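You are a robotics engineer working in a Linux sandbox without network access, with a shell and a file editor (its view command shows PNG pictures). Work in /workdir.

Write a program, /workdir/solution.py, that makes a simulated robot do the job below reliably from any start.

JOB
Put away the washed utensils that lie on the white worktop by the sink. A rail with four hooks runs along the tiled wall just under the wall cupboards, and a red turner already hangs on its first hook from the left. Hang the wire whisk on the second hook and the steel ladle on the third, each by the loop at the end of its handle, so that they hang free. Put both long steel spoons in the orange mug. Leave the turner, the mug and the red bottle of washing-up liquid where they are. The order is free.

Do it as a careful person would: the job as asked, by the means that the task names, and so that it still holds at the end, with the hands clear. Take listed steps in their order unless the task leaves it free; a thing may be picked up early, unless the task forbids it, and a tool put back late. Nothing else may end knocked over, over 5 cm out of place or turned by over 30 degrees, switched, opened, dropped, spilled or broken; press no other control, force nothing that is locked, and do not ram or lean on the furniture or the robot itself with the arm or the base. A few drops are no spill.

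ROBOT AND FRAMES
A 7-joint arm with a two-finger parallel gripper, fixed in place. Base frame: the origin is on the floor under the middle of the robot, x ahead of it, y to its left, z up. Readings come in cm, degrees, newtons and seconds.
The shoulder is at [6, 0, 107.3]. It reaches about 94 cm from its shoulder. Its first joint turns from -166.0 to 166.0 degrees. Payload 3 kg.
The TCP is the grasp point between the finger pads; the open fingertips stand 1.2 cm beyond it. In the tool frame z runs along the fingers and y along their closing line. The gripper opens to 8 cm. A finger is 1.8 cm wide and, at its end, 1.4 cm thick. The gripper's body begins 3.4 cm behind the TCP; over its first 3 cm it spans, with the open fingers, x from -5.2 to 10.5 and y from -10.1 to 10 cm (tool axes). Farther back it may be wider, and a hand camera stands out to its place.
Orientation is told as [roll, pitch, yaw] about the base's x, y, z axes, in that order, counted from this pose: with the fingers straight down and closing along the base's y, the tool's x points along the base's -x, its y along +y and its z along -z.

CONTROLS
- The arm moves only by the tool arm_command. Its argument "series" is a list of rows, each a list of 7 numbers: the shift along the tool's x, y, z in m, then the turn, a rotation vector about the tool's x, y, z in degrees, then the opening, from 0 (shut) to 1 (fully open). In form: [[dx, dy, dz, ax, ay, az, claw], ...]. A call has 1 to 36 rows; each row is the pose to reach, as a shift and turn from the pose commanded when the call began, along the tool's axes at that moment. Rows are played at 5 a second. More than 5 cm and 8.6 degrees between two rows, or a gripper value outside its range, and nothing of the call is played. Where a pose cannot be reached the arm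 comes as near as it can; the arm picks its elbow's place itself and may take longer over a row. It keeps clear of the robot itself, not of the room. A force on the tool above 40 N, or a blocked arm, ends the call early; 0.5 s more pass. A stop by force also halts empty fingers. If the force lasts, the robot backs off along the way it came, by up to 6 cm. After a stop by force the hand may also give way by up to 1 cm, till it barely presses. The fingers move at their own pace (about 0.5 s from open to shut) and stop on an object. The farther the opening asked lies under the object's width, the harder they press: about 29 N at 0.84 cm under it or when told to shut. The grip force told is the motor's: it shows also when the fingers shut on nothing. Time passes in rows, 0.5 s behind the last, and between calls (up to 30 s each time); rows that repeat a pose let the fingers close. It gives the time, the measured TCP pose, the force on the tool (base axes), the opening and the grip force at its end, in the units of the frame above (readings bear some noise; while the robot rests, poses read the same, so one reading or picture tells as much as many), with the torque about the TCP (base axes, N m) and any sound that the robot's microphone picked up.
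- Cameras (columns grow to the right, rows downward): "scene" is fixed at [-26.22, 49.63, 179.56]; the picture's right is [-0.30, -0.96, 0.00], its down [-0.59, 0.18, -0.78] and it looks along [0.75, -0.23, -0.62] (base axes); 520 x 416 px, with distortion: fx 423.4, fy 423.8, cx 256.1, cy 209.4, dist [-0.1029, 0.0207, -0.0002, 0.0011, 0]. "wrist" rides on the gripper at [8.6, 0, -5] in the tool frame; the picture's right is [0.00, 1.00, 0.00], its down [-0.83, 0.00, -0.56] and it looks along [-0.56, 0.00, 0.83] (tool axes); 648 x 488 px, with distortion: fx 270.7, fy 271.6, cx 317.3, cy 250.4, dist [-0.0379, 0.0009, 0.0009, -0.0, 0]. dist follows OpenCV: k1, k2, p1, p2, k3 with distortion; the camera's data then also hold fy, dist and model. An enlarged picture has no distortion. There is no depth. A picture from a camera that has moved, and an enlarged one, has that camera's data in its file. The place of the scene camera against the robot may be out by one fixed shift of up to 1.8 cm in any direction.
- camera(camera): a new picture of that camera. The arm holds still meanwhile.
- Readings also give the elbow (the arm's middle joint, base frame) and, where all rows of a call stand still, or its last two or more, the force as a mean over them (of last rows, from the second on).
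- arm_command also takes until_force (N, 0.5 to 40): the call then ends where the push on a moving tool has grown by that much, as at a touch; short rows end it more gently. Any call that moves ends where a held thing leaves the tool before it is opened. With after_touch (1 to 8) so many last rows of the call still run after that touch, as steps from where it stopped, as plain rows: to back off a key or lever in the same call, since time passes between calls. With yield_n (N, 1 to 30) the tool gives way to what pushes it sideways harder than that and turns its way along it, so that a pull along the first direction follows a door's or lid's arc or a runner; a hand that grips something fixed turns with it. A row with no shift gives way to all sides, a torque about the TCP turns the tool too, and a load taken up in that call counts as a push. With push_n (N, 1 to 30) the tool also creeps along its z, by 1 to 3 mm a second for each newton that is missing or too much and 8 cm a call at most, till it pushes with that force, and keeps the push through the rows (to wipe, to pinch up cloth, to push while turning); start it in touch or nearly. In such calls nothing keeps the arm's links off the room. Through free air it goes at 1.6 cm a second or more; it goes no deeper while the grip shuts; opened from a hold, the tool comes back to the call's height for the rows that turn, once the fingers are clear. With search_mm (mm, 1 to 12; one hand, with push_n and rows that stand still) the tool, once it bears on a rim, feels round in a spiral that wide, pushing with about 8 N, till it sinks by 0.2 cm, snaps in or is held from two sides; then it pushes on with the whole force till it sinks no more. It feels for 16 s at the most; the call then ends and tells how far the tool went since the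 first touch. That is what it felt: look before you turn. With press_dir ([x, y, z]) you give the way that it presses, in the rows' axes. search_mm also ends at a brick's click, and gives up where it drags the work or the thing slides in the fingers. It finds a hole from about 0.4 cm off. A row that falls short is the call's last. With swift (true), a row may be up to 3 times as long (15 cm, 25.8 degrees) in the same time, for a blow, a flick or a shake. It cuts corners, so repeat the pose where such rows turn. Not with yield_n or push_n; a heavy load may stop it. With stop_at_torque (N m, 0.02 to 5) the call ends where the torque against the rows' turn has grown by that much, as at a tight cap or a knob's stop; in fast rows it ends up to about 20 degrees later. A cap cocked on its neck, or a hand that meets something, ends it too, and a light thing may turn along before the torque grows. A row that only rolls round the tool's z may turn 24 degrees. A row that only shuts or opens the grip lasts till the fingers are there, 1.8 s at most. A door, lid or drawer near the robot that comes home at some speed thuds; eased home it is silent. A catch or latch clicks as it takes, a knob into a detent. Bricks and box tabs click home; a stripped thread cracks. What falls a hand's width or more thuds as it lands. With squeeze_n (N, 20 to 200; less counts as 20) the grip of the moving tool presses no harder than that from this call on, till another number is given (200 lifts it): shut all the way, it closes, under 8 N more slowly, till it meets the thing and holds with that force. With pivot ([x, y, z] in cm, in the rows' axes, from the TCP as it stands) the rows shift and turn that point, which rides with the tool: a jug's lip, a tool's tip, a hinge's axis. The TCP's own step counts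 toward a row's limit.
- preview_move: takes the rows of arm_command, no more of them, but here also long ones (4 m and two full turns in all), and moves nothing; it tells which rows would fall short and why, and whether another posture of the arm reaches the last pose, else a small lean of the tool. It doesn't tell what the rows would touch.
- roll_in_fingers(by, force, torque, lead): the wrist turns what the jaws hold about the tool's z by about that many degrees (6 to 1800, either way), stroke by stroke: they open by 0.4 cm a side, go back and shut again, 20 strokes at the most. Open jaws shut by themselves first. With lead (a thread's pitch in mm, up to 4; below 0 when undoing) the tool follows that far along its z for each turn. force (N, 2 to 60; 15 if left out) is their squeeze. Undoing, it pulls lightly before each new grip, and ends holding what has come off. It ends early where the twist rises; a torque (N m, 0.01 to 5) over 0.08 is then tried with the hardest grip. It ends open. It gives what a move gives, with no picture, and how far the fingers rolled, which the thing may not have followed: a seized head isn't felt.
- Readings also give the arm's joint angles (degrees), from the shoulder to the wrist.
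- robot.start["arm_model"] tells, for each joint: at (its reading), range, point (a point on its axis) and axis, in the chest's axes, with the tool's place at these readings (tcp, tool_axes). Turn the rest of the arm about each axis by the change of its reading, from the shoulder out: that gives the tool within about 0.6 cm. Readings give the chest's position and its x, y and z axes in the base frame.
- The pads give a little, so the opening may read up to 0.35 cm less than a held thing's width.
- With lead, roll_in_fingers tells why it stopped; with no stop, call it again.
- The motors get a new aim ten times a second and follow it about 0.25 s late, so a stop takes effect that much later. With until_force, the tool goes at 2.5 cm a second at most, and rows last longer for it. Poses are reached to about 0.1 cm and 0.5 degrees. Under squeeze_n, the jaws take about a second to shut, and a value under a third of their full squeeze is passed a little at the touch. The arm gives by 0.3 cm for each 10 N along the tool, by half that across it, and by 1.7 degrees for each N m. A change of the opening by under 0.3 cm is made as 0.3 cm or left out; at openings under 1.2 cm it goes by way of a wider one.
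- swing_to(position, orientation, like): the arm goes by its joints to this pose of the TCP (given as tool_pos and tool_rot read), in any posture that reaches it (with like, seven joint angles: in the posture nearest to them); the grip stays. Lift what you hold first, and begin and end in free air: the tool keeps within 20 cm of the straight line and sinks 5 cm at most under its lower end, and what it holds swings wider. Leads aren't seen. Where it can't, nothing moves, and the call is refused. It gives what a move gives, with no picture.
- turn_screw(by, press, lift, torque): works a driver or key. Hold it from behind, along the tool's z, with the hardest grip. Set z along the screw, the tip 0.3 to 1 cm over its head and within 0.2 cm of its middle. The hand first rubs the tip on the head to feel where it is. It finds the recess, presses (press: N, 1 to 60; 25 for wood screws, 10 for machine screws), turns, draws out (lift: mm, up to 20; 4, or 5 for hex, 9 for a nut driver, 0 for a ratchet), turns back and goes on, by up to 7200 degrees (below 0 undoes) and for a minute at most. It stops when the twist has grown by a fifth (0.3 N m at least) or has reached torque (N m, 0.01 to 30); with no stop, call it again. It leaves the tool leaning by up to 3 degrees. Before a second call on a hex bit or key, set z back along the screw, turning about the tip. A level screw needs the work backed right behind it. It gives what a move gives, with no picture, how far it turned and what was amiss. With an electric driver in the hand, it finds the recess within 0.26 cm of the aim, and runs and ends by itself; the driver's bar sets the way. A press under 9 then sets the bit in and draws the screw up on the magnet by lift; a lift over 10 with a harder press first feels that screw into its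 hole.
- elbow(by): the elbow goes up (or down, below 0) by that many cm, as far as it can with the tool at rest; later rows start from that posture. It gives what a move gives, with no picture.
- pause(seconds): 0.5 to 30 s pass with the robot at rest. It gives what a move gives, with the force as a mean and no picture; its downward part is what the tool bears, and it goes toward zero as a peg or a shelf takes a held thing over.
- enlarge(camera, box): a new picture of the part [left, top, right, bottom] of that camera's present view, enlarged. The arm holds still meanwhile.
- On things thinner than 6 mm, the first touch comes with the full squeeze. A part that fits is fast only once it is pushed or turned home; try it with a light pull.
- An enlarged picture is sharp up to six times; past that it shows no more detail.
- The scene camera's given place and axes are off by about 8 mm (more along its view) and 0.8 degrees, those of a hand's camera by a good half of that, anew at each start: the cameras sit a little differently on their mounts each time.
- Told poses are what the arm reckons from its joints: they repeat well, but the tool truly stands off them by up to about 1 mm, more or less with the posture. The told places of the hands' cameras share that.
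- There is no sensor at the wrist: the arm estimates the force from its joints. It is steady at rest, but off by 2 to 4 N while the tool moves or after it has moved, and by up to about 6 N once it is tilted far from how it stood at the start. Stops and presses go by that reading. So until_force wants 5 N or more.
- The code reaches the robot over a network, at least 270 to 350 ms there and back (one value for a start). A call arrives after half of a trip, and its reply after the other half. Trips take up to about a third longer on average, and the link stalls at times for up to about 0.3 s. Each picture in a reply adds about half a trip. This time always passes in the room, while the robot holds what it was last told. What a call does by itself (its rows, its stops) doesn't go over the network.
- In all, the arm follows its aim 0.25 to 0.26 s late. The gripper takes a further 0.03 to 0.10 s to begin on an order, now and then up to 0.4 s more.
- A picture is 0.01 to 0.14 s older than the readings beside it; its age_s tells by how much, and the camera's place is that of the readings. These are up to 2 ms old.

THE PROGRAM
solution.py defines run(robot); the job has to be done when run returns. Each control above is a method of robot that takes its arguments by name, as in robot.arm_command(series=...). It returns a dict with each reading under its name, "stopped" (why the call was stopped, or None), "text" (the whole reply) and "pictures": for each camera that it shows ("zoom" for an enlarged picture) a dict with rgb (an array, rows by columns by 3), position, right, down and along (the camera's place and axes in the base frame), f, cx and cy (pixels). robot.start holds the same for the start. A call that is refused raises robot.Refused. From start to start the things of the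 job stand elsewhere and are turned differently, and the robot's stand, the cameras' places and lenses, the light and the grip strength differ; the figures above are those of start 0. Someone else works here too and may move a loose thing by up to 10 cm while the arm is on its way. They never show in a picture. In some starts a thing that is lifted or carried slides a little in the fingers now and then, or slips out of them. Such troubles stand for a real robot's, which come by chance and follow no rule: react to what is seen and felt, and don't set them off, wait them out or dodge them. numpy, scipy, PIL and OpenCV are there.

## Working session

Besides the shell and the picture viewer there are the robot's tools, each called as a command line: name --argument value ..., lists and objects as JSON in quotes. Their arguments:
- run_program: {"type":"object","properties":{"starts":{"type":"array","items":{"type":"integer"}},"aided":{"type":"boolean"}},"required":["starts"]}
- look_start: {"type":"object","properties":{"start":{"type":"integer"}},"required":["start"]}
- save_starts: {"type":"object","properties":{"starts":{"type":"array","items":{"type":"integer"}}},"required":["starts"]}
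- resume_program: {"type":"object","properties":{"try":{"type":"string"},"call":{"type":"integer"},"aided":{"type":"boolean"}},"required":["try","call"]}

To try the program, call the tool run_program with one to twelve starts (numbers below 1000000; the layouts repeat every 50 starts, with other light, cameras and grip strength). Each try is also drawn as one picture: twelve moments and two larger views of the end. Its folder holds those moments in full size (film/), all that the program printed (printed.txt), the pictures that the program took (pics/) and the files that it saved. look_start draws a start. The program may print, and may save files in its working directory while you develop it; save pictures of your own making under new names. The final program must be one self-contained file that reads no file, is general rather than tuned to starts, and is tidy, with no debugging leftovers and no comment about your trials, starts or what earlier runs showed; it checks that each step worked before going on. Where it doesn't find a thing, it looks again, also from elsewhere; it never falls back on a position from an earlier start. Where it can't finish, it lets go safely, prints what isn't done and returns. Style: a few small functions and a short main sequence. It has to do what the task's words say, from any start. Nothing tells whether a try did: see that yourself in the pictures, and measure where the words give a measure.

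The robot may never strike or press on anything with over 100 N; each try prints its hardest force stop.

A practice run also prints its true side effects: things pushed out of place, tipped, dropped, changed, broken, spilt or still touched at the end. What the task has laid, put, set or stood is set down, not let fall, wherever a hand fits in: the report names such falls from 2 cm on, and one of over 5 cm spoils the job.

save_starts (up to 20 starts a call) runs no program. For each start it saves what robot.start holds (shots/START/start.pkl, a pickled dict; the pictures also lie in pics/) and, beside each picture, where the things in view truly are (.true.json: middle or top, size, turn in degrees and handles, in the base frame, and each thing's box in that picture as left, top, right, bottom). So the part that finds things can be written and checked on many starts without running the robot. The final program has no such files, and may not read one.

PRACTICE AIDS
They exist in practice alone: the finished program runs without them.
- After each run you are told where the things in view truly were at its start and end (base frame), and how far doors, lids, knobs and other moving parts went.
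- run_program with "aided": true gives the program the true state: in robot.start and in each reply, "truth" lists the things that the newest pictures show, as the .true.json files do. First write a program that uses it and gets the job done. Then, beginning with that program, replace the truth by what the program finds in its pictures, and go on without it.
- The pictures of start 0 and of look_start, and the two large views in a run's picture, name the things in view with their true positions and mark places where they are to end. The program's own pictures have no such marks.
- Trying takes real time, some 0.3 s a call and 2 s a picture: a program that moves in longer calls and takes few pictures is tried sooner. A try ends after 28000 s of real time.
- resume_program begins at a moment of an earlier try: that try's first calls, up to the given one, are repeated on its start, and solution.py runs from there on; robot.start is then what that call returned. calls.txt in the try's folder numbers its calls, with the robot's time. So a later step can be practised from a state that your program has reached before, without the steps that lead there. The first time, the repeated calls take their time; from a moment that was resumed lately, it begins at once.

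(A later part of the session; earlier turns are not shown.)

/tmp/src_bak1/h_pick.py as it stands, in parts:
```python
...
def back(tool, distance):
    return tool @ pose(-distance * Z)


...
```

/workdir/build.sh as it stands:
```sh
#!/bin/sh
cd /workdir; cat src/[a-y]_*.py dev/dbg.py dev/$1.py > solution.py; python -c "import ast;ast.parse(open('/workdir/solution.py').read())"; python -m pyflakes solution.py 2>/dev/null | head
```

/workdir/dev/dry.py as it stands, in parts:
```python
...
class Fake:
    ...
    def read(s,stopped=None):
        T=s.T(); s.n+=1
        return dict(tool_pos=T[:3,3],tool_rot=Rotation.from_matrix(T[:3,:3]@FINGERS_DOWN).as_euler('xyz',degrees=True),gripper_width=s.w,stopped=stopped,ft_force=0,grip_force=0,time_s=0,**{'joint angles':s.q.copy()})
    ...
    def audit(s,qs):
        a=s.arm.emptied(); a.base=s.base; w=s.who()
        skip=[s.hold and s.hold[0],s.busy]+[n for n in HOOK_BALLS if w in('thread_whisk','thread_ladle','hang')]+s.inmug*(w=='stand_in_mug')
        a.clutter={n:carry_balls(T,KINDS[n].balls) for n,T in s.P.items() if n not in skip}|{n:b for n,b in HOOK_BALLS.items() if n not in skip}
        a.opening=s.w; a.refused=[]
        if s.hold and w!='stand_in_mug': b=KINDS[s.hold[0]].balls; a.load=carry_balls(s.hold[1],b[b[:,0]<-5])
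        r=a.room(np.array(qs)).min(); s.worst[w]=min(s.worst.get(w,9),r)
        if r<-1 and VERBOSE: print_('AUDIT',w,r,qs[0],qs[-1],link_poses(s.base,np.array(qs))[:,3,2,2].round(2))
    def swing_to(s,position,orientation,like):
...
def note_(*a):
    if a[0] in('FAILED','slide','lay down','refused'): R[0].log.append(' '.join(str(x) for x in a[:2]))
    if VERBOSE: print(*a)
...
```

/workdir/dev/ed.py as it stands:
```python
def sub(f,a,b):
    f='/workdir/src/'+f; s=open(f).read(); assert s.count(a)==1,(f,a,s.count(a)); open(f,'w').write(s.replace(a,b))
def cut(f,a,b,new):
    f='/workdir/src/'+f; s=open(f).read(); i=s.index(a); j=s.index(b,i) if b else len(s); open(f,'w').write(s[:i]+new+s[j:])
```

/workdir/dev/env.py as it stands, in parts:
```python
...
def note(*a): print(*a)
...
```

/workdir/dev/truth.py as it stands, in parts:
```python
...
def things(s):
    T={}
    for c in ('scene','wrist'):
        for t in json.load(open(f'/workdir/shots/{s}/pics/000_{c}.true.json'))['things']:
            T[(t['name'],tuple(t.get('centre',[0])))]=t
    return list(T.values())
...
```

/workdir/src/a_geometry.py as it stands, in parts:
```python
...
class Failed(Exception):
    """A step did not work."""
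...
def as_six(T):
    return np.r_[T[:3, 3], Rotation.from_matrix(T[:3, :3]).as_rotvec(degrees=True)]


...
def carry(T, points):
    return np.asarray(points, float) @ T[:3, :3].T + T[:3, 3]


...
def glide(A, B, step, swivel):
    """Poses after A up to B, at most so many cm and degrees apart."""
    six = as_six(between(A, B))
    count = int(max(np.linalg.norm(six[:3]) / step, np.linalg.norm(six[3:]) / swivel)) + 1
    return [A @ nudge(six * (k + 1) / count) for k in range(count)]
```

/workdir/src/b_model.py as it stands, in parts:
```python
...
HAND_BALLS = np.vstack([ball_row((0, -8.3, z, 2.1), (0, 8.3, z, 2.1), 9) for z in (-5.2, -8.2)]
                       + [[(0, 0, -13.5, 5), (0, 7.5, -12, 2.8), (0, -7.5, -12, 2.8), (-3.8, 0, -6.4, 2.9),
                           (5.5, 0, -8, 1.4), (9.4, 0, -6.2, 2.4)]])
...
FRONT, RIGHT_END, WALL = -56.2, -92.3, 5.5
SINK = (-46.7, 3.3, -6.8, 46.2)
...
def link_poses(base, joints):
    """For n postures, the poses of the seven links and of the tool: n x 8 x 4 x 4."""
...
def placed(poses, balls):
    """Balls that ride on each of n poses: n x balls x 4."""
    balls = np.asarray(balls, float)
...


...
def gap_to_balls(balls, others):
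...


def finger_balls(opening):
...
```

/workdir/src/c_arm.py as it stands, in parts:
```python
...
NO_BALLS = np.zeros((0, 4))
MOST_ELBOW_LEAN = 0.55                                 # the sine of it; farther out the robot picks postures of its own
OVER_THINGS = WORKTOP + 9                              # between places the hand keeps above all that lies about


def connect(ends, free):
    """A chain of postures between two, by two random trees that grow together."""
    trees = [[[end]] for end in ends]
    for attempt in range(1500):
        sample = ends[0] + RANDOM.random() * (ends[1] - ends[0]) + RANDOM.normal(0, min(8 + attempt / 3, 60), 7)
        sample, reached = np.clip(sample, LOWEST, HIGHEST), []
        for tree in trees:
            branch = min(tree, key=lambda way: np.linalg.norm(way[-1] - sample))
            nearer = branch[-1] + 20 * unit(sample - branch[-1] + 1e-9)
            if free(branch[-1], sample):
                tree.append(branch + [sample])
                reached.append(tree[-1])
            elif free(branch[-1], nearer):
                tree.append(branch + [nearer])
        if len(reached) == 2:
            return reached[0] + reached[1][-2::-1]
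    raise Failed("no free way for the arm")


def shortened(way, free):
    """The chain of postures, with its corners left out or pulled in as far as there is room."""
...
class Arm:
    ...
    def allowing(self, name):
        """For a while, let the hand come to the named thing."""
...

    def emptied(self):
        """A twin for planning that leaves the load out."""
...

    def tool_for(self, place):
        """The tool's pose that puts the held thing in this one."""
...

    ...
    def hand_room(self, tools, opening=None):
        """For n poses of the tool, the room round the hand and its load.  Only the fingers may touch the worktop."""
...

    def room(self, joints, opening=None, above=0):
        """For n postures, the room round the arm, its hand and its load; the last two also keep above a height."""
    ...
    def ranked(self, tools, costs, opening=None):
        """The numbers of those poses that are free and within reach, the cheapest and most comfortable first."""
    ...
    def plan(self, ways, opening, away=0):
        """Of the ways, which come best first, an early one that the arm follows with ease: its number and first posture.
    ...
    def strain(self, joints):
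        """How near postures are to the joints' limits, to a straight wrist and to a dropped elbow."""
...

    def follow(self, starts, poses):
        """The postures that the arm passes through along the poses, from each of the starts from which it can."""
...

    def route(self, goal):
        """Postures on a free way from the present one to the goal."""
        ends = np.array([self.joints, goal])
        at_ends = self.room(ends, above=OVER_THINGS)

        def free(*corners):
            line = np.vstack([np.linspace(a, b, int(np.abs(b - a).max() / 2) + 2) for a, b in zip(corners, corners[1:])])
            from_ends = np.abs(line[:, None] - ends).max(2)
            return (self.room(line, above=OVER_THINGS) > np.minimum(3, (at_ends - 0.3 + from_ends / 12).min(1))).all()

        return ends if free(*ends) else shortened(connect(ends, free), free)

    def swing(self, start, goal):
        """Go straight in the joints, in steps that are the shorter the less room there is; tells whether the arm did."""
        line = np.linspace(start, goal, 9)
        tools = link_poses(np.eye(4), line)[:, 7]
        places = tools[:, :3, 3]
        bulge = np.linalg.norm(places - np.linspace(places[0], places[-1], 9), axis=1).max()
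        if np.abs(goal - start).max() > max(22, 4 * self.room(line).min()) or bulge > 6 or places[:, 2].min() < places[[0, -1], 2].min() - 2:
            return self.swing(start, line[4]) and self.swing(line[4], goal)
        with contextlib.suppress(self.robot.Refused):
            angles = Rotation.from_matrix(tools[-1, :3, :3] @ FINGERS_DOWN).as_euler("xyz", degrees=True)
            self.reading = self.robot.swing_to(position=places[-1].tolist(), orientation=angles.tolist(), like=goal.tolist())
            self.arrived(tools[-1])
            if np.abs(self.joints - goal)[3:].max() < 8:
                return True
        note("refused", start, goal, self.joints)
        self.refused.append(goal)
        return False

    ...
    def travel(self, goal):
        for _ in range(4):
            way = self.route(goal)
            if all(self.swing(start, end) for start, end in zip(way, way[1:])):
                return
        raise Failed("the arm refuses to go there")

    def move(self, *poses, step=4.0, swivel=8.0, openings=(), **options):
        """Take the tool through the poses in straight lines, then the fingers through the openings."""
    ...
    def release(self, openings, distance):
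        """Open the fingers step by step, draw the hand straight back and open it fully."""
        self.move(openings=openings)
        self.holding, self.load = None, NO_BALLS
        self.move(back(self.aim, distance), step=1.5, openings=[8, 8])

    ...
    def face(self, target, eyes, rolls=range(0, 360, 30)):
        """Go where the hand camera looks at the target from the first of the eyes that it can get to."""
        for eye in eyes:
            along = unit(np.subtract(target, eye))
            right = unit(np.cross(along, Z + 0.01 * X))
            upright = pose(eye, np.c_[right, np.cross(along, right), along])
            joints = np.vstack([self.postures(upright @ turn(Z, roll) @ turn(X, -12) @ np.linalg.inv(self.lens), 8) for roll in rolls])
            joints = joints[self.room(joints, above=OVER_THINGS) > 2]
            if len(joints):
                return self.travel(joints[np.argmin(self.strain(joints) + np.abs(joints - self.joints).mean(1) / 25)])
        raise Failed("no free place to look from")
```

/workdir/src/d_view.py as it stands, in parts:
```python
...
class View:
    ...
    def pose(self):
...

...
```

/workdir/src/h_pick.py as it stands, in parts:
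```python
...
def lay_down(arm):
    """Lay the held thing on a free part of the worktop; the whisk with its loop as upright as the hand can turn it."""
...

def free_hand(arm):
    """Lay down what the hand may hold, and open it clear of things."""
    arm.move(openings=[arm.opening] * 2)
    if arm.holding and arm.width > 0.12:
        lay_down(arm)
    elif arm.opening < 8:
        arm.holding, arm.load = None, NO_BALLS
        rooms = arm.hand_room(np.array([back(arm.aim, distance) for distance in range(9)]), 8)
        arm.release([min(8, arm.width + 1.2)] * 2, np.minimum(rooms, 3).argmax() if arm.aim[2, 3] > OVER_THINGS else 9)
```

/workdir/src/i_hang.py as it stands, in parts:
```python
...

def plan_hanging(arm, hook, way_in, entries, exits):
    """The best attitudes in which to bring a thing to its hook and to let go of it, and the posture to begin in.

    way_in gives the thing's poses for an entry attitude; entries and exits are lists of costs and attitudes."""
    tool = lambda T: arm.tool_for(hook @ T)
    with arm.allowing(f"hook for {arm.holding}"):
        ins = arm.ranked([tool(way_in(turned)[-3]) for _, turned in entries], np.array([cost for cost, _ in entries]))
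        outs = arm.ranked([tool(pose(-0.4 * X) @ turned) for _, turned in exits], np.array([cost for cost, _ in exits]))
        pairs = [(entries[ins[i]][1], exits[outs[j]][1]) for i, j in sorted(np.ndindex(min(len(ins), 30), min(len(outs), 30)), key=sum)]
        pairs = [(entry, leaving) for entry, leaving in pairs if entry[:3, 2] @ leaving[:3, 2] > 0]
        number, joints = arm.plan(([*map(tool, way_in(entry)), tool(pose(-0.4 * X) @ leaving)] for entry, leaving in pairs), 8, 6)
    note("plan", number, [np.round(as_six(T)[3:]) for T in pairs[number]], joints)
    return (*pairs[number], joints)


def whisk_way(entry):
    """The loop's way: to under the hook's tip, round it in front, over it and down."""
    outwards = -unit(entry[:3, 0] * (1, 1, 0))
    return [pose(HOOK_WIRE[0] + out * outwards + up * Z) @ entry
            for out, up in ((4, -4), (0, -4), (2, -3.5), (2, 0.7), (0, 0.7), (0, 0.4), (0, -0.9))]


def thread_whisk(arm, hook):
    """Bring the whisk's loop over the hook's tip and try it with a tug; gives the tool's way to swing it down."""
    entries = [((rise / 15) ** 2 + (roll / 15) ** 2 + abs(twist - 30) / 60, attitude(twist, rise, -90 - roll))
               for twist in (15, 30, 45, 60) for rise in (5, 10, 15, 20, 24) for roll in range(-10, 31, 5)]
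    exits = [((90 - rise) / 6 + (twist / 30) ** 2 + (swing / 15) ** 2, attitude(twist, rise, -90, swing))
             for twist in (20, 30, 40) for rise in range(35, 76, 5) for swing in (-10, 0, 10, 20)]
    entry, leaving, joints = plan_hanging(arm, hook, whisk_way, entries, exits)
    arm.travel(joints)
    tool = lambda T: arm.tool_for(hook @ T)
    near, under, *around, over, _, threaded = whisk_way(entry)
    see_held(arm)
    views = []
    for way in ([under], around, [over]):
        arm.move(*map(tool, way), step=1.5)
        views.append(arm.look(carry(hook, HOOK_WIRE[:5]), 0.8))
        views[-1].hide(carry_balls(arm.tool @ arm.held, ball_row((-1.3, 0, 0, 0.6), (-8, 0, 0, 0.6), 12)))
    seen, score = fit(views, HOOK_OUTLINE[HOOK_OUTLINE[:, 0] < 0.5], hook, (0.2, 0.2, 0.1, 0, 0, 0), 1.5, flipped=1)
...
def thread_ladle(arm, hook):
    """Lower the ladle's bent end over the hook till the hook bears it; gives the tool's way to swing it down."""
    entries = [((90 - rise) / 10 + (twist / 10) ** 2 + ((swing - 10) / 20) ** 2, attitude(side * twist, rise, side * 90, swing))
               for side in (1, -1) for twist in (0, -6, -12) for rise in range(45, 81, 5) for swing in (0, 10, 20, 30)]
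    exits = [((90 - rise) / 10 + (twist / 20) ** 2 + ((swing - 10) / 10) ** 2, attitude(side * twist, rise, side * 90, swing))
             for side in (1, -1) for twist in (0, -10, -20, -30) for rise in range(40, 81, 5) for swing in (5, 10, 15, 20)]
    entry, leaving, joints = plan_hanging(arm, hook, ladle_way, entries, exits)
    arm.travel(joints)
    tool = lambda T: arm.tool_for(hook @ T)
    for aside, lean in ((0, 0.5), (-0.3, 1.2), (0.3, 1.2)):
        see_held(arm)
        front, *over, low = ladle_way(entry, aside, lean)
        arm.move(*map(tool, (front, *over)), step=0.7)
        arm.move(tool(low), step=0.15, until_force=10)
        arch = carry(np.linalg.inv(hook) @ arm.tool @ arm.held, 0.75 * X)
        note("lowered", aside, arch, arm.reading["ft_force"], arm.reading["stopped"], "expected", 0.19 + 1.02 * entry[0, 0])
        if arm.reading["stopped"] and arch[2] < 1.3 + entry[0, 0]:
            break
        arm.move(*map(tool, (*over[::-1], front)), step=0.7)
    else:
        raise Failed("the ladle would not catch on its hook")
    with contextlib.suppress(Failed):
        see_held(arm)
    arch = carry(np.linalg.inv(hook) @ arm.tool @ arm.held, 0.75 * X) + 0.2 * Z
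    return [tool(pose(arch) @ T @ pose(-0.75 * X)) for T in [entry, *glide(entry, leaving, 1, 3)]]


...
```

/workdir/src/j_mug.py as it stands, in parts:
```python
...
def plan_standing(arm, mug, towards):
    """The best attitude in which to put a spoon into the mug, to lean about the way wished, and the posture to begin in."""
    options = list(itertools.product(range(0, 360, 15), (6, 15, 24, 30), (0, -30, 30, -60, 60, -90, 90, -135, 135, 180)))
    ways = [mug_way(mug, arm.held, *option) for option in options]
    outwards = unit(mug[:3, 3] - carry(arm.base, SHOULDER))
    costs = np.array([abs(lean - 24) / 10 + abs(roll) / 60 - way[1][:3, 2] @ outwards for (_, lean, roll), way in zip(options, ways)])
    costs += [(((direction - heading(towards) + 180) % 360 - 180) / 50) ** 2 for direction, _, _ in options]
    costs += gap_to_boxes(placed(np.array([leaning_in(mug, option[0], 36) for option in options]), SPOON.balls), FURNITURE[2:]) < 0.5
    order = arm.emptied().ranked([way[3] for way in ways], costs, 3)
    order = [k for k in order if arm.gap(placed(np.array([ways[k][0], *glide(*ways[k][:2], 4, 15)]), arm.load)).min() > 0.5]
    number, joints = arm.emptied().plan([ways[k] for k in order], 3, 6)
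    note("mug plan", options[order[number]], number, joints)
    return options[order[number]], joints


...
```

```bash
cd /workdir/dev && cat > /tmp/e2.py <<'EOF'
from ed import *
cut('i_hang.py','def plan_hanging','def whisk_way','''def come_to_hook(arm, hook, way_in, entries, exits):
    """Bring the held thing before its hook; gives the best attitudes in which to hang it and to let go of it.

    way_in gives the thing's poses for an entry attitude; entries and exits are lists of costs and attitudes.
    The thing is turned into its attitude low over the worktop, for what falls into the sink is lost."""
    tool = lambda T: arm.tool_for(hook @ T)
    with arm.allowing(f"hook for {arm.holding}"):
        ins = arm.ranked([tool(way_in(turned)[-3]) for _, turned in entries], np.array([cost for cost, _ in entries]))
        outs = arm.ranked([tool(pose(-0.4 * X) @ turned) for _, turned in exits], np.array([cost for cost, _ in exits]))
        pairs = [(entries[ins[i]][1], exits[outs[j]][1]) for i, j in sorted(np.ndindex(min(len(ins), 30), min(len(outs), 30)), key=sum)]
        pairs = [(entry, leaving) for entry, leaving in pairs if entry[:3, 2] @ leaving[:3, 2] > 0]
        number, joints = arm.plan(([*map(tool, way_in(entry)), tool(pose(-0.4 * X) @ leaving)] for entry, leaving in pairs), 8, 6)
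    near = tool(way_in(pairs[number][0])[0])
    note("plan", number, [np.round(as_six(T)[3:]) for T in pairs[number]], joints)
    arm.travel(arm.lead_in(joints, glide(near, pose((-17, -17, -16)) @ near, 3, 10)))
    arm.move(near)
    return pairs[number]


''')
sub('i_hang.py','''    entry, leaving, joints = plan_hanging(arm, hook, whisk_way, entries, exits)
    arm.travel(joints)
''','''    entry, leaving = come_to_hook(arm, hook, whisk_way, entries, exits)
''')
sub('i_hang.py','''    entry, leaving, joints = plan_hanging(arm, hook, ladle_way, entries, exits)
    arm.travel(joints)
''','''    entry, leaving = come_to_hook(arm, hook, ladle_way, entries, exits)
''')
sub('c_arm.py','''    def route(self, goal):''','''    def lead_in(self, joints, poses):
        """The last posture that the arm gets to with ease when it leaves this one along the poses."""
        for goal in poses:
            paths = self.follow(joints[None], [goal])
            if not len(paths) or self.room(paths[0, 1:], above=OVER_THINGS)[0] < min(2, self.room(paths[0, :1])[0]):
                break
            joints = paths[0, 1]
        return joints

    def route(self, goal):''')
sub('j_mug.py','''    order = arm.emptied().ranked(''','''    costs += [max(0, FRONT + 8 - carry(way[0] @ arm.held, -12 * X)[0]) / 4 for way in ways]        # it is not to be held over the floor
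    order = arm.emptied().ranked(''')
EOF
PYTHONPATH=. python /tmp/e2.py; sed -i "s/if w in('thread_whisk','thread_ladle','hang')/if w in('thread_whisk','thread_ladle','hang','come_to_hook')/" dry.py
export OMP_NUM_THREADS=1 OPENBLAS_NUM_THREADS=1 C=1; python dry.py 0 8 > /tmp/o1 & python dry.py 8 16 > /tmp/o2; wait; cat /tmp/o1 /tmp/o2
```

```text
0  20s 260 calls OK {} ['slide first spoon']
     whisk 9 calls ymax -11 xmin -32 zmax 120 end [-32. -25. 120.] | ladle 14 calls ymax -6 xmin -39 zmax 126 end [-18. -11. 126.] | second 4 calls ymax -47 xmin -48 zmax 111 end [-44. -52. 111.] | first  14 calls ymax -51 xmin -47 zmax 146 end [-39. -51. 111.]
1  28s 241 calls OK {} []
     whisk 8 calls ymax -15 xmin -37 zmax 121 end [-29. -28. 121.] | ladle 11 calls ymax -10 xmin -39 zmax 127 end [-14. -11. 127.] | first  12 calls ymax -42 xmin -49 zmax 111 end [-49. -44. 109.] | second 12 calls ymax -36 xmin -46 zmax 111 end [-46. -45. 111.]
2  22s 271 calls OK {} ['slide first spoon']
     whisk 8 calls ymax -13 xmin -33 zmax 120 end [-32. -25. 120.] | ladle 19 calls ymax -5 xmin -39 zmax 126 end [-18. -11. 126.] | second 4 calls ymax -52 xmin -45 zmax 111 end [-42. -55. 111.] | first  2 calls ymax -51 xmin -41 zmax 111 end [-41. -55. 111.]
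3  19s 254 calls OK {} ['slide second spoon']
     whisk 8 calls ymax -14 xmin -37 zmax 121 end [-32. -25. 121.] | ladle 14 calls ymax -8 xmin -40 zmax 126 end [-17. -10. 126.] | first  12 calls ymax -54 xmin -49 zmax 111 end [-49. -61. 111.] | second 2 calls ymax -52 xmin -49 zmax 111 end [-49. -61. 111.]
4  22s 249 calls OK {} []
     whisk 8 calls ymax -14 xmin -39 zmax 121 end [-32. -25. 121.] | ladle 14 calls ymax -8 xmin -39 zmax 126 end [-17. -10. 126.] | second 10 calls ymax -41 xmin -38 zmax 120 end [-38. -47. 110.] | first  15 calls ymax -49 xmin -41 zmax 111 end [-41. -50. 111.]
5  27s 264 calls OK {} ['slide second spoon']
     whisk 8 calls ymax -16 xmin -32 zmax 120 end [-32. -25. 120.] | ladle 16 calls ymax -10 xmin -40 zmax 127 end [-14. -11. 127.] | first  15 calls ymax -50 xmin -50 zmax 111 end [-50. -62. 111.] | second 4 calls ymax -29 xmin -50 zmax 120 end [-50. -62. 111.]
6  23s 259 calls OK {} []
     whisk 7 calls ymax -15 xmin -36 zmax 120 end [-32. -25. 120.] | ladle 13 calls ymax -11 xmin -40 zmax 127 end [-14. -11. 127.] | first  16 calls ymax -48 xmin -50 zmax 112 end [-47. -55. 111.] | second 10 calls ymax -47 xmin -47 zmax 125 end [-47. -55. 111.]
7  22s 244 calls OK {} []
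     whisk 5 calls ymax -20 xmin -32 zmax 120 end [-32. -25. 120.] | ladle 14 calls ymax -8 xmin -39 zmax 126 end [-17. -10. 126.] | first  4 calls ymax -42 xmin -48 zmax 111 end [-47. -55. 111.] | second 12 calls ymax -46 xmin -47 zmax 111 end [-47. -55. 111.]
8  21s 244 calls OK {} ['slide second spoon']
     whisk 7 calls ymax -14 xmin -34 zmax 120 end [-32. -25. 120.] | ladle 13 calls ymax -10 xmin -40 zmax 127 end [-14. -11. 127.] | first  10 calls ymax -28 xmin -46 zmax 112 end [-46. -51. 111.] | second 4 calls ymax -34 xmin -42 zmax 114 end [-42. -50. 111.]
9  25s 238 calls OK {} ['slide first spoon', 'slide second spoon']
     whisk 8 calls ymax -17 xmin -32 zmax 120 end [-32. -25. 120.] | ladle 11 calls ymax -14 xmin -45 zmax 125 end [-16. -14. 125.] | first  2 calls ymax -48 xmin -48 zmax 111 end [-48. -52. 111.] | second 2 calls ymax -47 xmin -43 zmax 111 end [-43. -52. 111.]
10  26s 232 calls OK {'free_hand': np.float64(-0.0), 'swing_to': np.float64(-0.0)} ['slide first spoon']
     whisk 8 calls ymax -16 xmin -35 zmax 121 end [-26. -31. 121.] | ladle 14 calls ymax -10 xmin -40 zmax 127 end [-14. -11. 127.] | second 10 calls ymax -40 xmin -44 zmax 110 end [-44. -40. 110.] | first  2 calls ymax -35 xmin -44 zmax 111 end [-44. -42. 111.]
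11  22s 264 calls OK {} ['slide first spoon']
     whisk 8 calls ymax -16 xmin -38 zmax 121 end [-29. -28. 121.] | ladle 14 calls ymax -7 xmin -40 zmax 125 end [-20. -11. 125.] | second 13 calls ymax -45 xmin -47 zmax 111 end [-47. -53. 111.] | first  15 calls ymax -54 xmin -47 zmax 112 end [-45. -54. 112.]
12  19s 226 calls OK {} []
     whisk 5 calls ymax -20 xmin -33 zmax 120 end [-32. -25. 120.] | ladle 14 calls ymax -8 xmin -39 zmax 126 end [-17. -10. 126.] | second 10 calls ymax -28 xmin -41 zmax 110 end [-41. -31. 110.] | first  12 calls ymax -29 xmin -41 zmax 111 end [-41. -32. 111.]
13  24s 265 calls OK {} ['slide first spoon', 'slide second spoon']
     whisk 7 calls ymax -14 xmin -37 zmax 120 end [-32. -25. 120.] | ladle 14 calls ymax -7 xmin -39 zmax 126 end [-18. -11. 126.] | first  16 calls ymax -49 xmin -47 zmax 113 end [-41. -49. 112.] | second 7 calls ymax -39 xmin -57 zmax 111 end [-39. -49. 111.]
14  26s 261 calls OK {'swing_to': np.float64(-2.1)} ['slide second spoon']
     whisk 8 calls ymax -17 xmin -31 zmax 121 end [-30. -28. 121.] | ladle 15 calls ymax -10 xmin -40 zmax 127 end [-14. -11. 127.] | first  17 calls ymax -57 xmin -49 zmax 110 end [-49. -58. 110.] | second 8 calls ymax -54 xmin -63 zmax 111 end [-63. -78. 111.]
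15  22s 252 calls OK {} ['slide first spoon']
     whisk 6 calls ymax -18 xmin -33 zmax 120 end [-32. -25. 120.] | ladle 14 calls ymax -8 xmin -33 zmax 126 end [-17. -10. 126.] | second 14 calls ymax -46 xmin -50 zmax 111 end [-48. -52. 111.] | first  12 calls ymax -52 xmin -48 zmax 111 end [-48. -52. 111.]
```

```bash
cd /workdir/dev && cat > /tmp/e3.py <<'EOF'
from ed import *
sub('i_hang.py','''    arm.travel(arm.lead_in(joints, glide(near, pose((-17, -17, -16)) @ near, 3, 10)))
    arm.move(near)
''','''    lead_in = [pose((-min(2.5 * k, 20), -1.7 * k, -k * k / 8)) @ near for k in range(12)]
    count, joints = arm.go_along(joints, lead_in)
    arm.travel(joints)
    arm.move(*lead_in[:count][::-1])
''')
cut('c_arm.py','    def lead_in(','    def route(','''    def go_along(self, joints, poses):
        """How many of the poses the arm gets through with ease from this posture, and its posture there."""
        for count, goal in enumerate(poses):
            paths = self.follow(joints[None], [goal])
            if not len(paths) or self.room(paths[0, 1:], above=OVER_THINGS)[0] < min(2, self.room(paths[0, :1])[0] - 0.1):
                return count, joints
            joints = paths[0, 1]
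        return len(poses), joints

''')
EOF
PYTHONPATH=. python /tmp/e3.py
export OMP_NUM_THREADS=1 OPENBLAS_NUM_THREADS=1 C=1; python dry.py 0 6 > /tmp/o1 & V=1 python dry.py 14 15 > /tmp/o2;  python dry.py 6 10 >> /tmp/o2; wait; cat /tmp/o1 /tmp/o2 | cut -c1-250
```

```text
0  25s 262 calls OK {} ['slide first spoon']
     whisk 8 calls ymax -4 xmin -35 zmax 121 end [-35. -26. 121.] | ladle 16 calls ymax -11 xmin -39 zmax 129 end [-22. -12. 129.] | second 4 calls ymax -47 xmin -48 zmax 111 end [-44. -52. 111.] | first  12 calls ymax -51 xmin -52 zmax 112 end [-39.
1  21s 255 calls OK {} []
     whisk 8 calls ymax -15 xmin -36 zmax 122 end [-32. -30. 122.] | ladle 16 calls ymax -12 xmin -39 zmax 128 end [-21. -14. 128.] | first  12 calls ymax -26 xmin -49 zmax 111 end [-49. -44. 109.] | second 15 calls ymax -31 xmin -46 zmax 111 end [-4
2  22s 276 calls OK {} ['slide first spoon']
     whisk 12 calls ymax -12 xmin -35 zmax 121 end [-35. -26. 121.] | ladle 14 calls ymax -9 xmin -41 zmax 129 end [-22. -12. 129.] | second 4 calls ymax -52 xmin -45 zmax 111 end [-42. -55. 111.] | first  2 calls ymax -51 xmin -41 zmax 111 end [-41.
3  20s 252 calls OK {} ['slide second spoon']
     whisk 8 calls ymax -15 xmin -38 zmax 122 end [-35. -26. 122.] | ladle 14 calls ymax -6 xmin -41 zmax 116 end [-32. -23. 116.] | first  12 calls ymax -54 xmin -49 zmax 111 end [-49. -61. 111.] | second 2 calls ymax -52 xmin -49 zmax 111 end [-49.
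4  24s 253 calls OK {} []
     whisk 8 calls ymax -14 xmin -39 zmax 122 end [-35. -26. 122.] | ladle 15 calls ymax -18 xmin -40 zmax 116 end [-32. -23. 116.] | second 12 calls ymax -29 xmin -38 zmax 113 end [-38. -47. 110.] | first  15 calls ymax -45 xmin -41 zmax 111 end [-4
5  31s 261 calls OK {} ['slide second spoon']
     whisk 8 calls ymax -18 xmin -35 zmax 121 end [-35. -26. 121.] | ladle 16 calls ymax -13 xmin -40 zmax 128 end [-21. -14. 128.] | first  12 calls ymax -50 xmin -50 zmax 111 end [-50. -62. 111.] | second 5 calls ymax -31 xmin -50 zmax 117 end [-50
hook whisk 1 [  0.    0.  142.3] 
loop 1 [-13.27 -14.86  91.98] 17.0 
down [-0.  0. -0. -0. -0.  0.] 0 None
grip 2.08 0
plan 0 [array([-93., -50.,  18.]), array([-63., -75.,  -7.])] [  83.94   18.31   -2.28   85.31 -115.19   74.82 -149.07]
hook again 1 [0. 0. 0.] 
lowered 0 [-1.4  0.   1. ] 0 None
tug [-1.54 -0.14  0.95] 0 touch
swung 0 None
hangs whisk 1.0 0
hook ladle 1 [  0.  -10.  142.3] 
down [-0.  0. -0.  0. -0. -0.] 0 None
grip 1.14 0
plan 5 [array([ 79., -66.,  44.]), array([ 83., -62.,  48.])] [ 52.74  16.93   3.43  91.29 101.9   73.36  88.89]
lowered 0 [0.11 0.97 0.29] 0 touch expected 0.5131643091530287
swung 0 None
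hangs ladle 1.0 0
down [-0. -0. -0.  0. -0.  0.] 0 None
grip 0.82 0
mug plan (225, 24, 60) 7 [  28.19  -48.8   -17.14  154.25  -45.53   53.28 -117.02]
lowered 0 0.0024233891026170795 0 None 0.82
stands 1 -147.86259716020817 [  -9.12   -4.98   13.86 -125.44    2.97  -78.38] 0
slide second spoon [12.  0.  0.] [-18.35   0.     0.98 127.28 127.28   0.  ] 30
slid 0 None
down [ 0. -0. -0.  0. -0.  0.] 0 None
grip 0.82 0
mug plan (180, 30, 180) 94 [-27.62 -27.88  -2.99 138.52  36.32  64.38  90.13]
lowered 0 0.00020546866059589775 0 None 0.82
AUDIT swing_to -2.2206934087474792 [-12.38  12.05 -27.61 137.59  81.53 113.56  36.15] [-10.41   4.45 -22.79 128.95  61.01 102.72  51.52] [0.1  0.09 0.08 0.07 0.06 0.05 0.04 0.03]
AUDIT swing_to -1.673353894035307 [-10.41   4.45 -22.79 128.95  61.01 102.72  51.52] [ -8.44  -3.15 -17.97 120.32  40.5   91.88  66.89] [ 0.03  0.02  0.01  0.01  0.   -0.01 -0.01 -0.02]
stands 1 -179.99824857673966 [  -9.79   -0.     15.12 -152.65    0.    -95.38] 0
hangs whisk 1.0 0
hangs ladle 1.0 0
stands 1 -179.99824857673966 [  -9.79   -0.     15.12 -152.65    0.    -95.38] 0
14  32s 253 calls OK {'swing_to': np.float64(-2.2)} ['slide second spoon']
     whisk 8 calls ymax -17 xmin -33 zmax 122 end [-32. -30. 122.] | ladle 16 calls ymax -12 xmin -40 zmax 128 end [-21. -14. 128.] | first  12 calls ymax -56 xmin -49 zmax 123 end [-49. -58. 110.] | second 6 calls ymax -55 xmin -63 zmax 111 end [-63
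6  29s 258 calls OK {} []
     whisk 7 calls ymax -14 xmin -37 zmax 121 end [-35. -26. 121.] | ladle 13 calls ymax -13 xmin -40 zmax 128 end [-21. -14. 128.] | first  16 calls ymax -48 xmin -50 zmax 111 end [-47. -55. 111.] | second 14 calls ymax -46 xmin -47 zmax 120 end [-4
7  23s 247 calls OK {} []
     whisk 6 calls ymax -20 xmin -35 zmax 121 end [-35. -26. 121.] | ladle 16 calls ymax -18 xmin -41 zmax 117 end [-32. -23. 116.] | first  4 calls ymax -42 xmin -48 zmax 111 end [-47. -55. 111.] | second 14 calls ymax -50 xmin -47 zmax 111 end [-47
8  22s 251 calls OK {} ['slide second spoon']
     whisk 8 calls ymax -13 xmin -36 zmax 121 end [-35. -26. 121.] | ladle 14 calls ymax -13 xmin -40 zmax 128 end [-21. -14. 128.] | first  13 calls ymax -48 xmin -46 zmax 111 end [-46. -51. 111.] | second 5 calls ymax -37 xmin -42 zmax 112 end [-42
9  19s 237 calls OK {} ['slide first spoon', 'slide second spoon']
     whisk 8 calls ymax -17 xmin -35 zmax 121 end [-35. -26. 121.] | ladle 11 calls ymax -18 xmin -46 zmax 125 end [-26. -19. 125.] | first  2 calls ymax -48 xmin -48 zmax 111 end [-48. -52. 111.] | second 2 calls ymax -47 xmin -43 zmax 111 end [-43.
```

```bash
cd /workdir/dev && cat > /tmp/e4.py <<'EOF'
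from ed import *
cut('c_arm.py','    def route(','    def swing(','''    def route(self, goal, stray):
        """Postures on a free way from the present one to the goal, if one is found.  A load may stray so far from where it is safe."""
        ends = np.array([self.joints, goal])
        at_ends = self.room(ends, above=OVER_THINGS)
        middle = lambda joints: placed(link_poses(self.base, joints)[:, 7], self.load)[..., :3].mean(1) if len(self.load) else SAFE
        bounds = np.vstack([SAFE, middle(ends)])

        def free(*corners):
            line = np.vstack([np.linspace(a, b, int(np.abs(b - a).max() / 2) + 2) for a, b in zip(corners, corners[1:])])
            from_ends = np.abs(line[:, None] - ends).max(2)
            return ((np.abs(middle(line) - (bounds.min(0) + bounds.max(0)) / 2) < np.ptp(bounds, axis=0) / 2 + stray).all()
                    and (self.room(line, above=OVER_THINGS) > np.minimum(3, (at_ends - 0.3 + from_ends / 12).min(1))).all())

        return list(ends) if free(*ends) else shortened(connect(ends, free), free)

''')
sub('c_arm.py','''        for _ in range(4):
            way = self.route(goal)
            if all(self.swing(start, end) for start, end in zip(way, way[1:])):
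                return
        raise Failed("the arm refuses to go there")''','''        for stray in (2, 10, 99, 99):
            way = self.route(goal, stray)
            if way and all(self.swing(start, end) for start, end in zip(way, way[1:])):
                return
        raise Failed("the arm finds no way there")''')
sub('c_arm.py','''    raise Failed("no free way for the arm")
''','''    return []
''')
sub('c_arm.py','''    """A chain of postures between two, by two random trees that grow together."""''','''    """A chain of postures between two, by two random trees that grow together; empty if they don't."""''')
sub('c_arm.py','''keeps above all that lies about
''','''keeps above all that lies about
SAFE = np.array([(FRONT + 6, -70, 0), (0, SINK[2] - 11, 120)])     # what slips in this box falls a short way, onto the worktop
''')
sub('j_mug.py','''[max(0, FRONT + 8 - carry(way[0] @ arm.held, -12 * X)[0]) / 4 for way in ways]''','''[np.clip(FRONT + 8 - carry(way[0] @ arm.held, -12 * X)[0], 0, 10) / 4 for way in ways]''')
sub('c_arm.py','''                return count, joints
''','''                note("lead", count, paths[:, 1], len(paths) and self.room(paths[0], above=OVER_THINGS))
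                return count, joints
''')
EOF
PYTHONPATH=. python /tmp/e4.py; sed -i "s/if a\[0\] in('FAILED','slide','lay down','refused'): R\[0\].log.append(' '.join(str(x) for x in a\[:2\]))/if a[0] in('FAILED','slide','lay down','refused','lead'): R[0].log.append(' '.join(str(x) for x in a[:2 if a[0]!='lead' else 9]))/" dry.py
export OMP_NUM_THREADS=1 OPENBLAS_NUM_THREADS=1 C=1; python dry.py 0 6 > /tmp/o1 & python dry.py 12 16 > /tmp/o2;  wait; cat /tmp/o1 /tmp/o2 | cut -c1-280
```

```text
0  35s 259 calls OK {} ['lead 5 [[ -1.68   9.99  24.16 109.19  93.43 108.18  90.77]] [2.19 0.75]', 'slide first spoon']
     whisk 8 calls ymax -12 xmin -35 zmax 121 end [-35. -26. 121.] | ladle 14 calls ymax -9 xmin -40 zmax 129 end [-22. -12. 129.] | second 4 calls ymax -46 xmin -48 zmax 111 end [-44. -52. 111.] | first  12 calls ymax -51 xmin -48 zmax 111 end [-39. -51. 111.]
1  23s 256 calls OK {} ['lead 5 [[ 27.43   3.2   14.53 113.39  97.67  87.6   83.12]] [2.93 1.49]']
     whisk 8 calls ymax -15 xmin -36 zmax 122 end [-32. -30. 122.] | ladle 16 calls ymax -13 xmin -39 zmax 128 end [-21. -14. 128.] | first  12 calls ymax -26 xmin -49 zmax 111 end [-49. -44. 109.] | second 16 calls ymax -43 xmin -46 zmax 111 end [-46. -45. 111.]
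2  23s 275 calls OK {} ['lead 5 [[-33.85  14.83  -0.15 101.94  92.82 120.36  93.63]] [2.19 0.75]', 'slide first spoon']
     whisk 10 calls ymax -13 xmin -35 zmax 121 end [-35. -26. 121.] | ladle 14 calls ymax -9 xmin -41 zmax 129 end [-22. -12. 129.] | second 4 calls ymax -52 xmin -45 zmax 111 end [-42. -55. 111.] | first  2 calls ymax -51 xmin -41 zmax 111 end [-41. -55. 111.]
3  20s 249 calls OK {} ['slide second spoon']
     whisk 8 calls ymax -15 xmin -38 zmax 122 end [-35. -26. 122.] | ladle 12 calls ymax -20 xmin -41 zmax 117 end [-32. -23. 116.] | first  14 calls ymax -56 xmin -49 zmax 112 end [-49. -61. 111.] | second 2 calls ymax -52 xmin -49 zmax 111 end [-49. -61. 111.]
4  25s 256 calls OK {} []
     whisk 8 calls ymax -14 xmin -39 zmax 122 end [-35. -26. 122.] | ladle 15 calls ymax -18 xmin -40 zmax 116 end [-32. -23. 116.] | second 10 calls ymax -31 xmin -38 zmax 114 end [-38. -47. 110.] | first  15 calls ymax -49 xmin -41 zmax 111 end [-41. -50. 111.]
5  30s 266 calls OK {} ['lead 5 [[ 26.11  -4.05  10.05 121.85  96.35  93.58  82.49]] [2.93 1.49]', 'slide second spoon']
     whisk 8 calls ymax -18 xmin -35 zmax 121 end [-35. -26. 121.] | ladle 16 calls ymax -13 xmin -40 zmax 128 end [-21. -14. 128.] | first  12 calls ymax -50 xmin -50 zmax 111 end [-50. -62. 111.] | second 6 calls ymax -29 xmin -50 zmax 119 end [-50. -62. 111.]
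12  22s 229 calls OK {} []
     whisk 6 calls ymax -22 xmin -35 zmax 121 end [-35. -26. 121.] | ladle 12 calls ymax -23 xmin -40 zmax 116 end [-32. -23. 116.] | second 12 calls ymax -24 xmin -41 zmax 110 end [-41. -31. 110.] | first  12 calls ymax -28 xmin -41 zmax 111 end [-41. -32. 111.]
13  39s 264 calls OK {} ['lead 5 [[ 28.28   9.91  -8.25 108.45  97.25 113.03  91.37]] [2.19 0.75]', 'slide first spoon', 'slide second spoon']
     whisk 7 calls ymax -15 xmin -38 zmax 121 end [-35. -26. 121.] | ladle 14 calls ymax -10 xmin -40 zmax 129 end [-22. -12. 129.] | first  12 calls ymax -49 xmin -48 zmax 112 end [-41. -49. 112.] | second 6 calls ymax -33 xmin -47 zmax 115 end [-39. -49. 111.]
14  34s 254 calls OK {'swing_to': np.float64(-2.3)} ['lead 5 [[ 47.45  -5.22  -0.23 122.98 100.91  83.56  81.13]] [2.93 1.49]', 'slide second spoon']
     whisk 8 calls ymax -17 xmin -33 zmax 122 end [-32. -30. 122.] | ladle 16 calls ymax -12 xmin -40 zmax 128 end [-21. -14. 128.] | first  14 calls ymax -57 xmin -49 zmax 110 end [-49. -58. 110.] | second 4 calls ymax -59 xmin -63 zmax 111 end [-63. -78. 111.]
15  26s 256 calls OK {} ['slide first spoon']
     whisk 7 calls ymax -19 xmin -35 zmax 121 end [-35. -26. 121.] | ladle 13 calls ymax -16 xmin -36 zmax 117 end [-32. -23. 116.] | second 14 calls ymax -46 xmin -50 zmax 111 end [-48. -52. 111.] | first  14 calls ymax -52 xmin -48 zmax 111 end [-48. -52. 111.]
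```

```bash
cd /workdir/dev && cat > /tmp/e5.py <<'EOF'
from ed import *
sub('i_hang.py','''pose((-min(2.5 * k, 20), -1.7 * k, -k * k / 8))''','''pose((-min(4 * k, 22), -1.6 * k, -2 * max(k - 4, 0)))''')
EOF
PYTHONPATH=. python /tmp/e5.py
export OMP_NUM_THREADS=1 OPENBLAS_NUM_THREADS=1 C=1; python dry.py 0 3 > /tmp/o1 & python dry.py 5 8 > /tmp/o2;  wait; cat /tmp/o1 /tmp/o2 | cut -c1-280
```

```text
0  48s 271 calls OK {} ['slide first spoon']
     whisk 8 calls ymax -14 xmin -37 zmax 122 end [-37. -25. 122.] | ladle 15 calls ymax -20 xmin -43 zmax 117 end [-34. -23. 117.] | second 4 calls ymax -47 xmin -48 zmax 111 end [-44. -52. 111.] | first  12 calls ymax -51 xmin -48 zmax 111 end [-39. -51. 111.]
1  25s 260 calls OK {} ['lead 10 [[ 53.41  -4.59 -23.   133.77  89.99  97.55  71.02]] [2.52 1.97]', 'slide first spoon']
     whisk 8 calls ymax -14 xmin -39 zmax 123 end [-34. -29. 123.] | ladle 12 calls ymax -18 xmin -41 zmax 120 end [-33. -22. 120.] | first  16 calls ymax -43 xmin -47 zmax 111 end [-46. -45. 111.] | second 16 calls ymax -44 xmin -46 zmax 111 end [-46. -45. 111.]
2  23s 280 calls OK {} ['lead 10 [[  35.02  -49.76  -44.42  155.83 -154.39   64.37 -131.55]] [2.43 0.95]', 'slide first spoon']
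     whisk 8 calls ymax -9 xmin -37 zmax 126 end [-37. -22. 126.] | ladle 16 calls ymax -19 xmin -39 zmax 117 end [-34. -23. 117.] | second 4 calls ymax -52 xmin -45 zmax 111 end [-42. -55. 111.] | first  2 calls ymax -51 xmin -41 zmax 111 end [-41. -55. 111.]
5  28s 264 calls OK {} ['lead 10 [[ 28.95  -9.53  -5.98 139.57  85.74 103.74  70.41]] [2.52 1.97]', 'slide second spoon']
     whisk 8 calls ymax -17 xmin -37 zmax 122 end [-37. -25. 122.] | ladle 19 calls ymax -18 xmin -41 zmax 120 end [-33. -22. 120.] | first  12 calls ymax -49 xmin -50 zmax 111 end [-50. -62. 111.] | second 5 calls ymax -30 xmin -50 zmax 113 end [-50. -62. 111.]
6  43s 271 calls OK {} ['lead 10 [[ 42.03  -0.89 -33.39 129.45  76.7  115.49  70.17]] [2.52 1.97]']
     whisk 7 calls ymax -14 xmin -38 zmax 122 end [-37. -25. 122.] | ladle 12 calls ymax -19 xmin -40 zmax 120 end [-33. -22. 120.] | first  16 calls ymax -48 xmin -50 zmax 111 end [-47. -55. 111.] | second 16 calls ymax -46 xmin -47 zmax 111 end [-47. -55. 111.]
7  25s 255 calls OK {} []
     whisk 6 calls ymax -20 xmin -37 zmax 122 end [-37. -25. 122.] | ladle 14 calls ymax -19 xmin -40 zmax 117 end [-34. -22. 117.] | first  4 calls ymax -42 xmin -48 zmax 111 end [-47. -55. 111.] | second 12 calls ymax -47 xmin -47 zmax 112 end [-47. -55. 111.]
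```

```bash
cd /workdir/dev && python - <<'EOF'
s=open('dry.py').read()
s=s.replace("print_('AUDIT',w,r,qs[0],qs[-1],link_poses(s.base,np.array(qs))[:,3,2,2].round(2))","print_('AUDIT',w,r,link_poses(s.base,np.array(qs))[[0,-1],7,:3,3],{n:round(float(gap_to_balls(placed(link_poses(s.base,np.array(qs))[:,7],np.vstack([HAND_BALLS,finger_balls(s.w)])),b).min()),1) for n,b in a.clutter.items() if 'hook' not in n},{n:round(float(gap_to_balls(placed(link_poses(s.base,np.array(qs))[:,7],np.vstack([HAND_BALLS,finger_balls(s.w)])),b).min()),1) for n,b in s.arm.clutter.items() if 'hook' not in n})")
open('dry.py','w').write(s)
EOF
export OMP_NUM_THREADS=1 OPENBLAS_NUM_THREADS=1; V=1 python dry.py 14 15 | tail -22 | cut -c1-400
```

```text
swung 0 None
hangs ladle 1.0 0
down [-0. -0. -0.  0. -0.  0.] 0 None
grip 0.82 0
mug plan (225, 24, 60) 7 [  25.77  -48.34  -15.32  154.48  -43.74   52.04 -118.3 ]
lowered 0 0.002326944386467744 0 None 0.82
stands 1 -147.86253261844945 [  -9.12   -4.98   13.86 -125.44    2.97  -78.38] 0
slide second spoon [12.  0.  0.] [-18.35   0.     0.98 127.28 127.28   0.  ] 30
slid 0 None
down [-0. -0. -0.  0. -0.  0.] 0 None
grip 0.82 0
mug plan (180, 30, 180) 89 [-26.34 -27.93  -4.06 138.59  35.79  64.06  90.53]
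lowered 0 0.0001818499822263675 0 None 0.82
AUDIT swing_to -2.317906054885199 [[-51.42 -74.64 104.73]
 [-49.99 -73.61 106.82]] {'first spoon': -2.3, 'mug': 2.0, 'whisk': 83.8, 'ladle': 74.2} {'mug': 2.0, 'whisk': 83.8, 'ladle': 74.2, 'first spoon': -2.3, 'second spoon': -2.2}
AUDIT swing_to -1.701906168030011 [[-49.99 -73.61 106.82]
 [-50.11 -76.4  111.26]] {'first spoon': -1.7, 'mug': 4.2, 'whisk': 83.8, 'ladle': 74.3} {'mug': 4.2, 'whisk': 83.8, 'ladle': 74.3, 'first spoon': -1.7, 'second spoon': -1.5}
stands 1 -179.99829833594714 [  -9.79   -0.     15.12 -152.65    0.    -95.38] 0
hangs whisk 1.0 0
hangs ladle 1.0 0
stands 1 -179.99829833594714 [  -9.79   -0.     15.12 -152.65    0.    -95.38] 0
14  33s 247 calls OK {'swing_to': np.float64(-2.3)} ['lead 10 [[ 50.85 -14.38 -14.84 144.11  92.28  91.83  69.98]] [2.52 1.97]', 'slide second spoon']
```

```bash
cd /workdir/dev && cat > /tmp/e6.py <<'EOF'
from ed import *
sub('c_arm.py','''        """Open the fingers step by step, draw the hand straight back and open it fully."""''','''        """Open the fingers step by step and draw the hand straight back."""''')
sub('c_arm.py','''        self.move(back(self.aim, distance), step=1.5, openings=[8, 8])''','''        self.move(back(self.aim, distance), step=1.5)''')
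sub('c_arm.py','''        """Go where the hand camera looks at the target from the first of the eyes that it can get to."""''','''        """Go with the empty hand where its camera looks at the target from the first of the eyes that it can get to, and open it."""''')
sub('c_arm.py','''            joints = joints[self.room(joints, above=OVER_THINGS) > 2]
            if len(joints):
                return self.travel(joints[np.argmin(self.strain(joints) + np.abs(joints - self.joints).mean(1) / 25)])
        raise Failed("no free place to look from")''','''            joints = joints[self.room(joints, 8, OVER_THINGS) > 2]
            if len(joints):
                break
        else:
            raise Failed("no free place to look from")
        self.travel(joints[np.argmin(self.strain(joints) + np.abs(joints - self.joints).mean(1) / 25)])
        if self.opening < 8:
            self.move(openings=(8, 8))''')
sub('c_arm.py','''                note("lead", count, paths[:, 1], len(paths) and self.room(paths[0], above=OVER_THINGS))
''','')
cut('h_pick.py','def free_hand',None,'''def free_hand(arm):
    """Lay down what the hand may hold, or else draw it clear of things."""
    arm.move(openings=[arm.opening] * 2)
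    if arm.holding and arm.width > 0.12:
        lay_down(arm)
    elif arm.opening < 8:
        arm.holding, arm.load = None, NO_BALLS
        rooms = arm.hand_room(np.array([back(arm.aim, distance) for distance in range(9)]))
        arm.release([min(8, arm.width + 1.2)] * 2, np.minimum(rooms, 3).argmax() if arm.aim[2, 3] > OVER_THINGS else 9)
''')
EOF
PYTHONPATH=. python /tmp/e6.py; cd .. && ./build.sh full; cd dev; export OMP_NUM_THREADS=1 OPENBLAS_NUM_THREADS=1; python dry.py 0 12 1 3 > /tmp/o1 & python dry.py 12 24 1 3 > /tmp/o2;  wait; cat /tmp/o1 /tmp/o2 | cut -c1-280
```

```text
0  38s 262 calls OK {} ['slide first spoon']
1  30s 239 calls OK {} []
2  26s 255 calls OK {} ['slide first spoon']
3  25s 246 calls OK {} ['slide second spoon']
4  22s 258 calls OK {} []
5  21s 246 calls OK {} ['slide second spoon']
6  28s 269 calls OK {} []
7  36s 247 calls ['first spoon', 'second spoon'] {'free_hand': np.float64(-0.0), 'swing_to': np.float64(-0.0)} ["FAILED the arm can't get there", 'lay down whisk', "FAILED the arm can't get there", "FAILED the arm can't get there", "FAILED the arm can't get there", 'Not put away:
8  24s 263 calls OK {} ['slide second spoon']
9  19s 236 calls OK {} ['slide first spoon', 'slide second spoon']
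10  28s 255 calls OK {} []
11  33s 249 calls OK {} ['slide first spoon']
12  17s 233 calls OK {} []
13  20s 273 calls OK {'free_hand': np.float64(-2.5), 'swing_to': np.float64(-2.5)} ['slide first spoon']
14  35s 251 calls OK {} []
15  25s 286 calls OK {} ['slide first spoon']
16  20s 238 calls OK {} []
17  17s 232 calls OK {} []
18  26s 365 calls OK {} ["FAILED the arm can't get there", 'lay down whisk', 'slide first spoon']
19  31s 265 calls OK {} ['slide first spoon']
20  23s 260 calls OK {} ['slide first spoon', 'slide second spoon']
21  15s 251 calls OK {} ['slide second spoon']
22  20s 220 calls OK {'close_on': np.float64(-0.0), 'pick': np.float64(-0.0)} []
23  15s 238 calls OK {'free_hand': np.float64(-4.0), 'swing_to': np.float64(-2.7)} ['short in free_hand', 'FAILED the arm stopped: short of its aim', 'slide second spoon']
```

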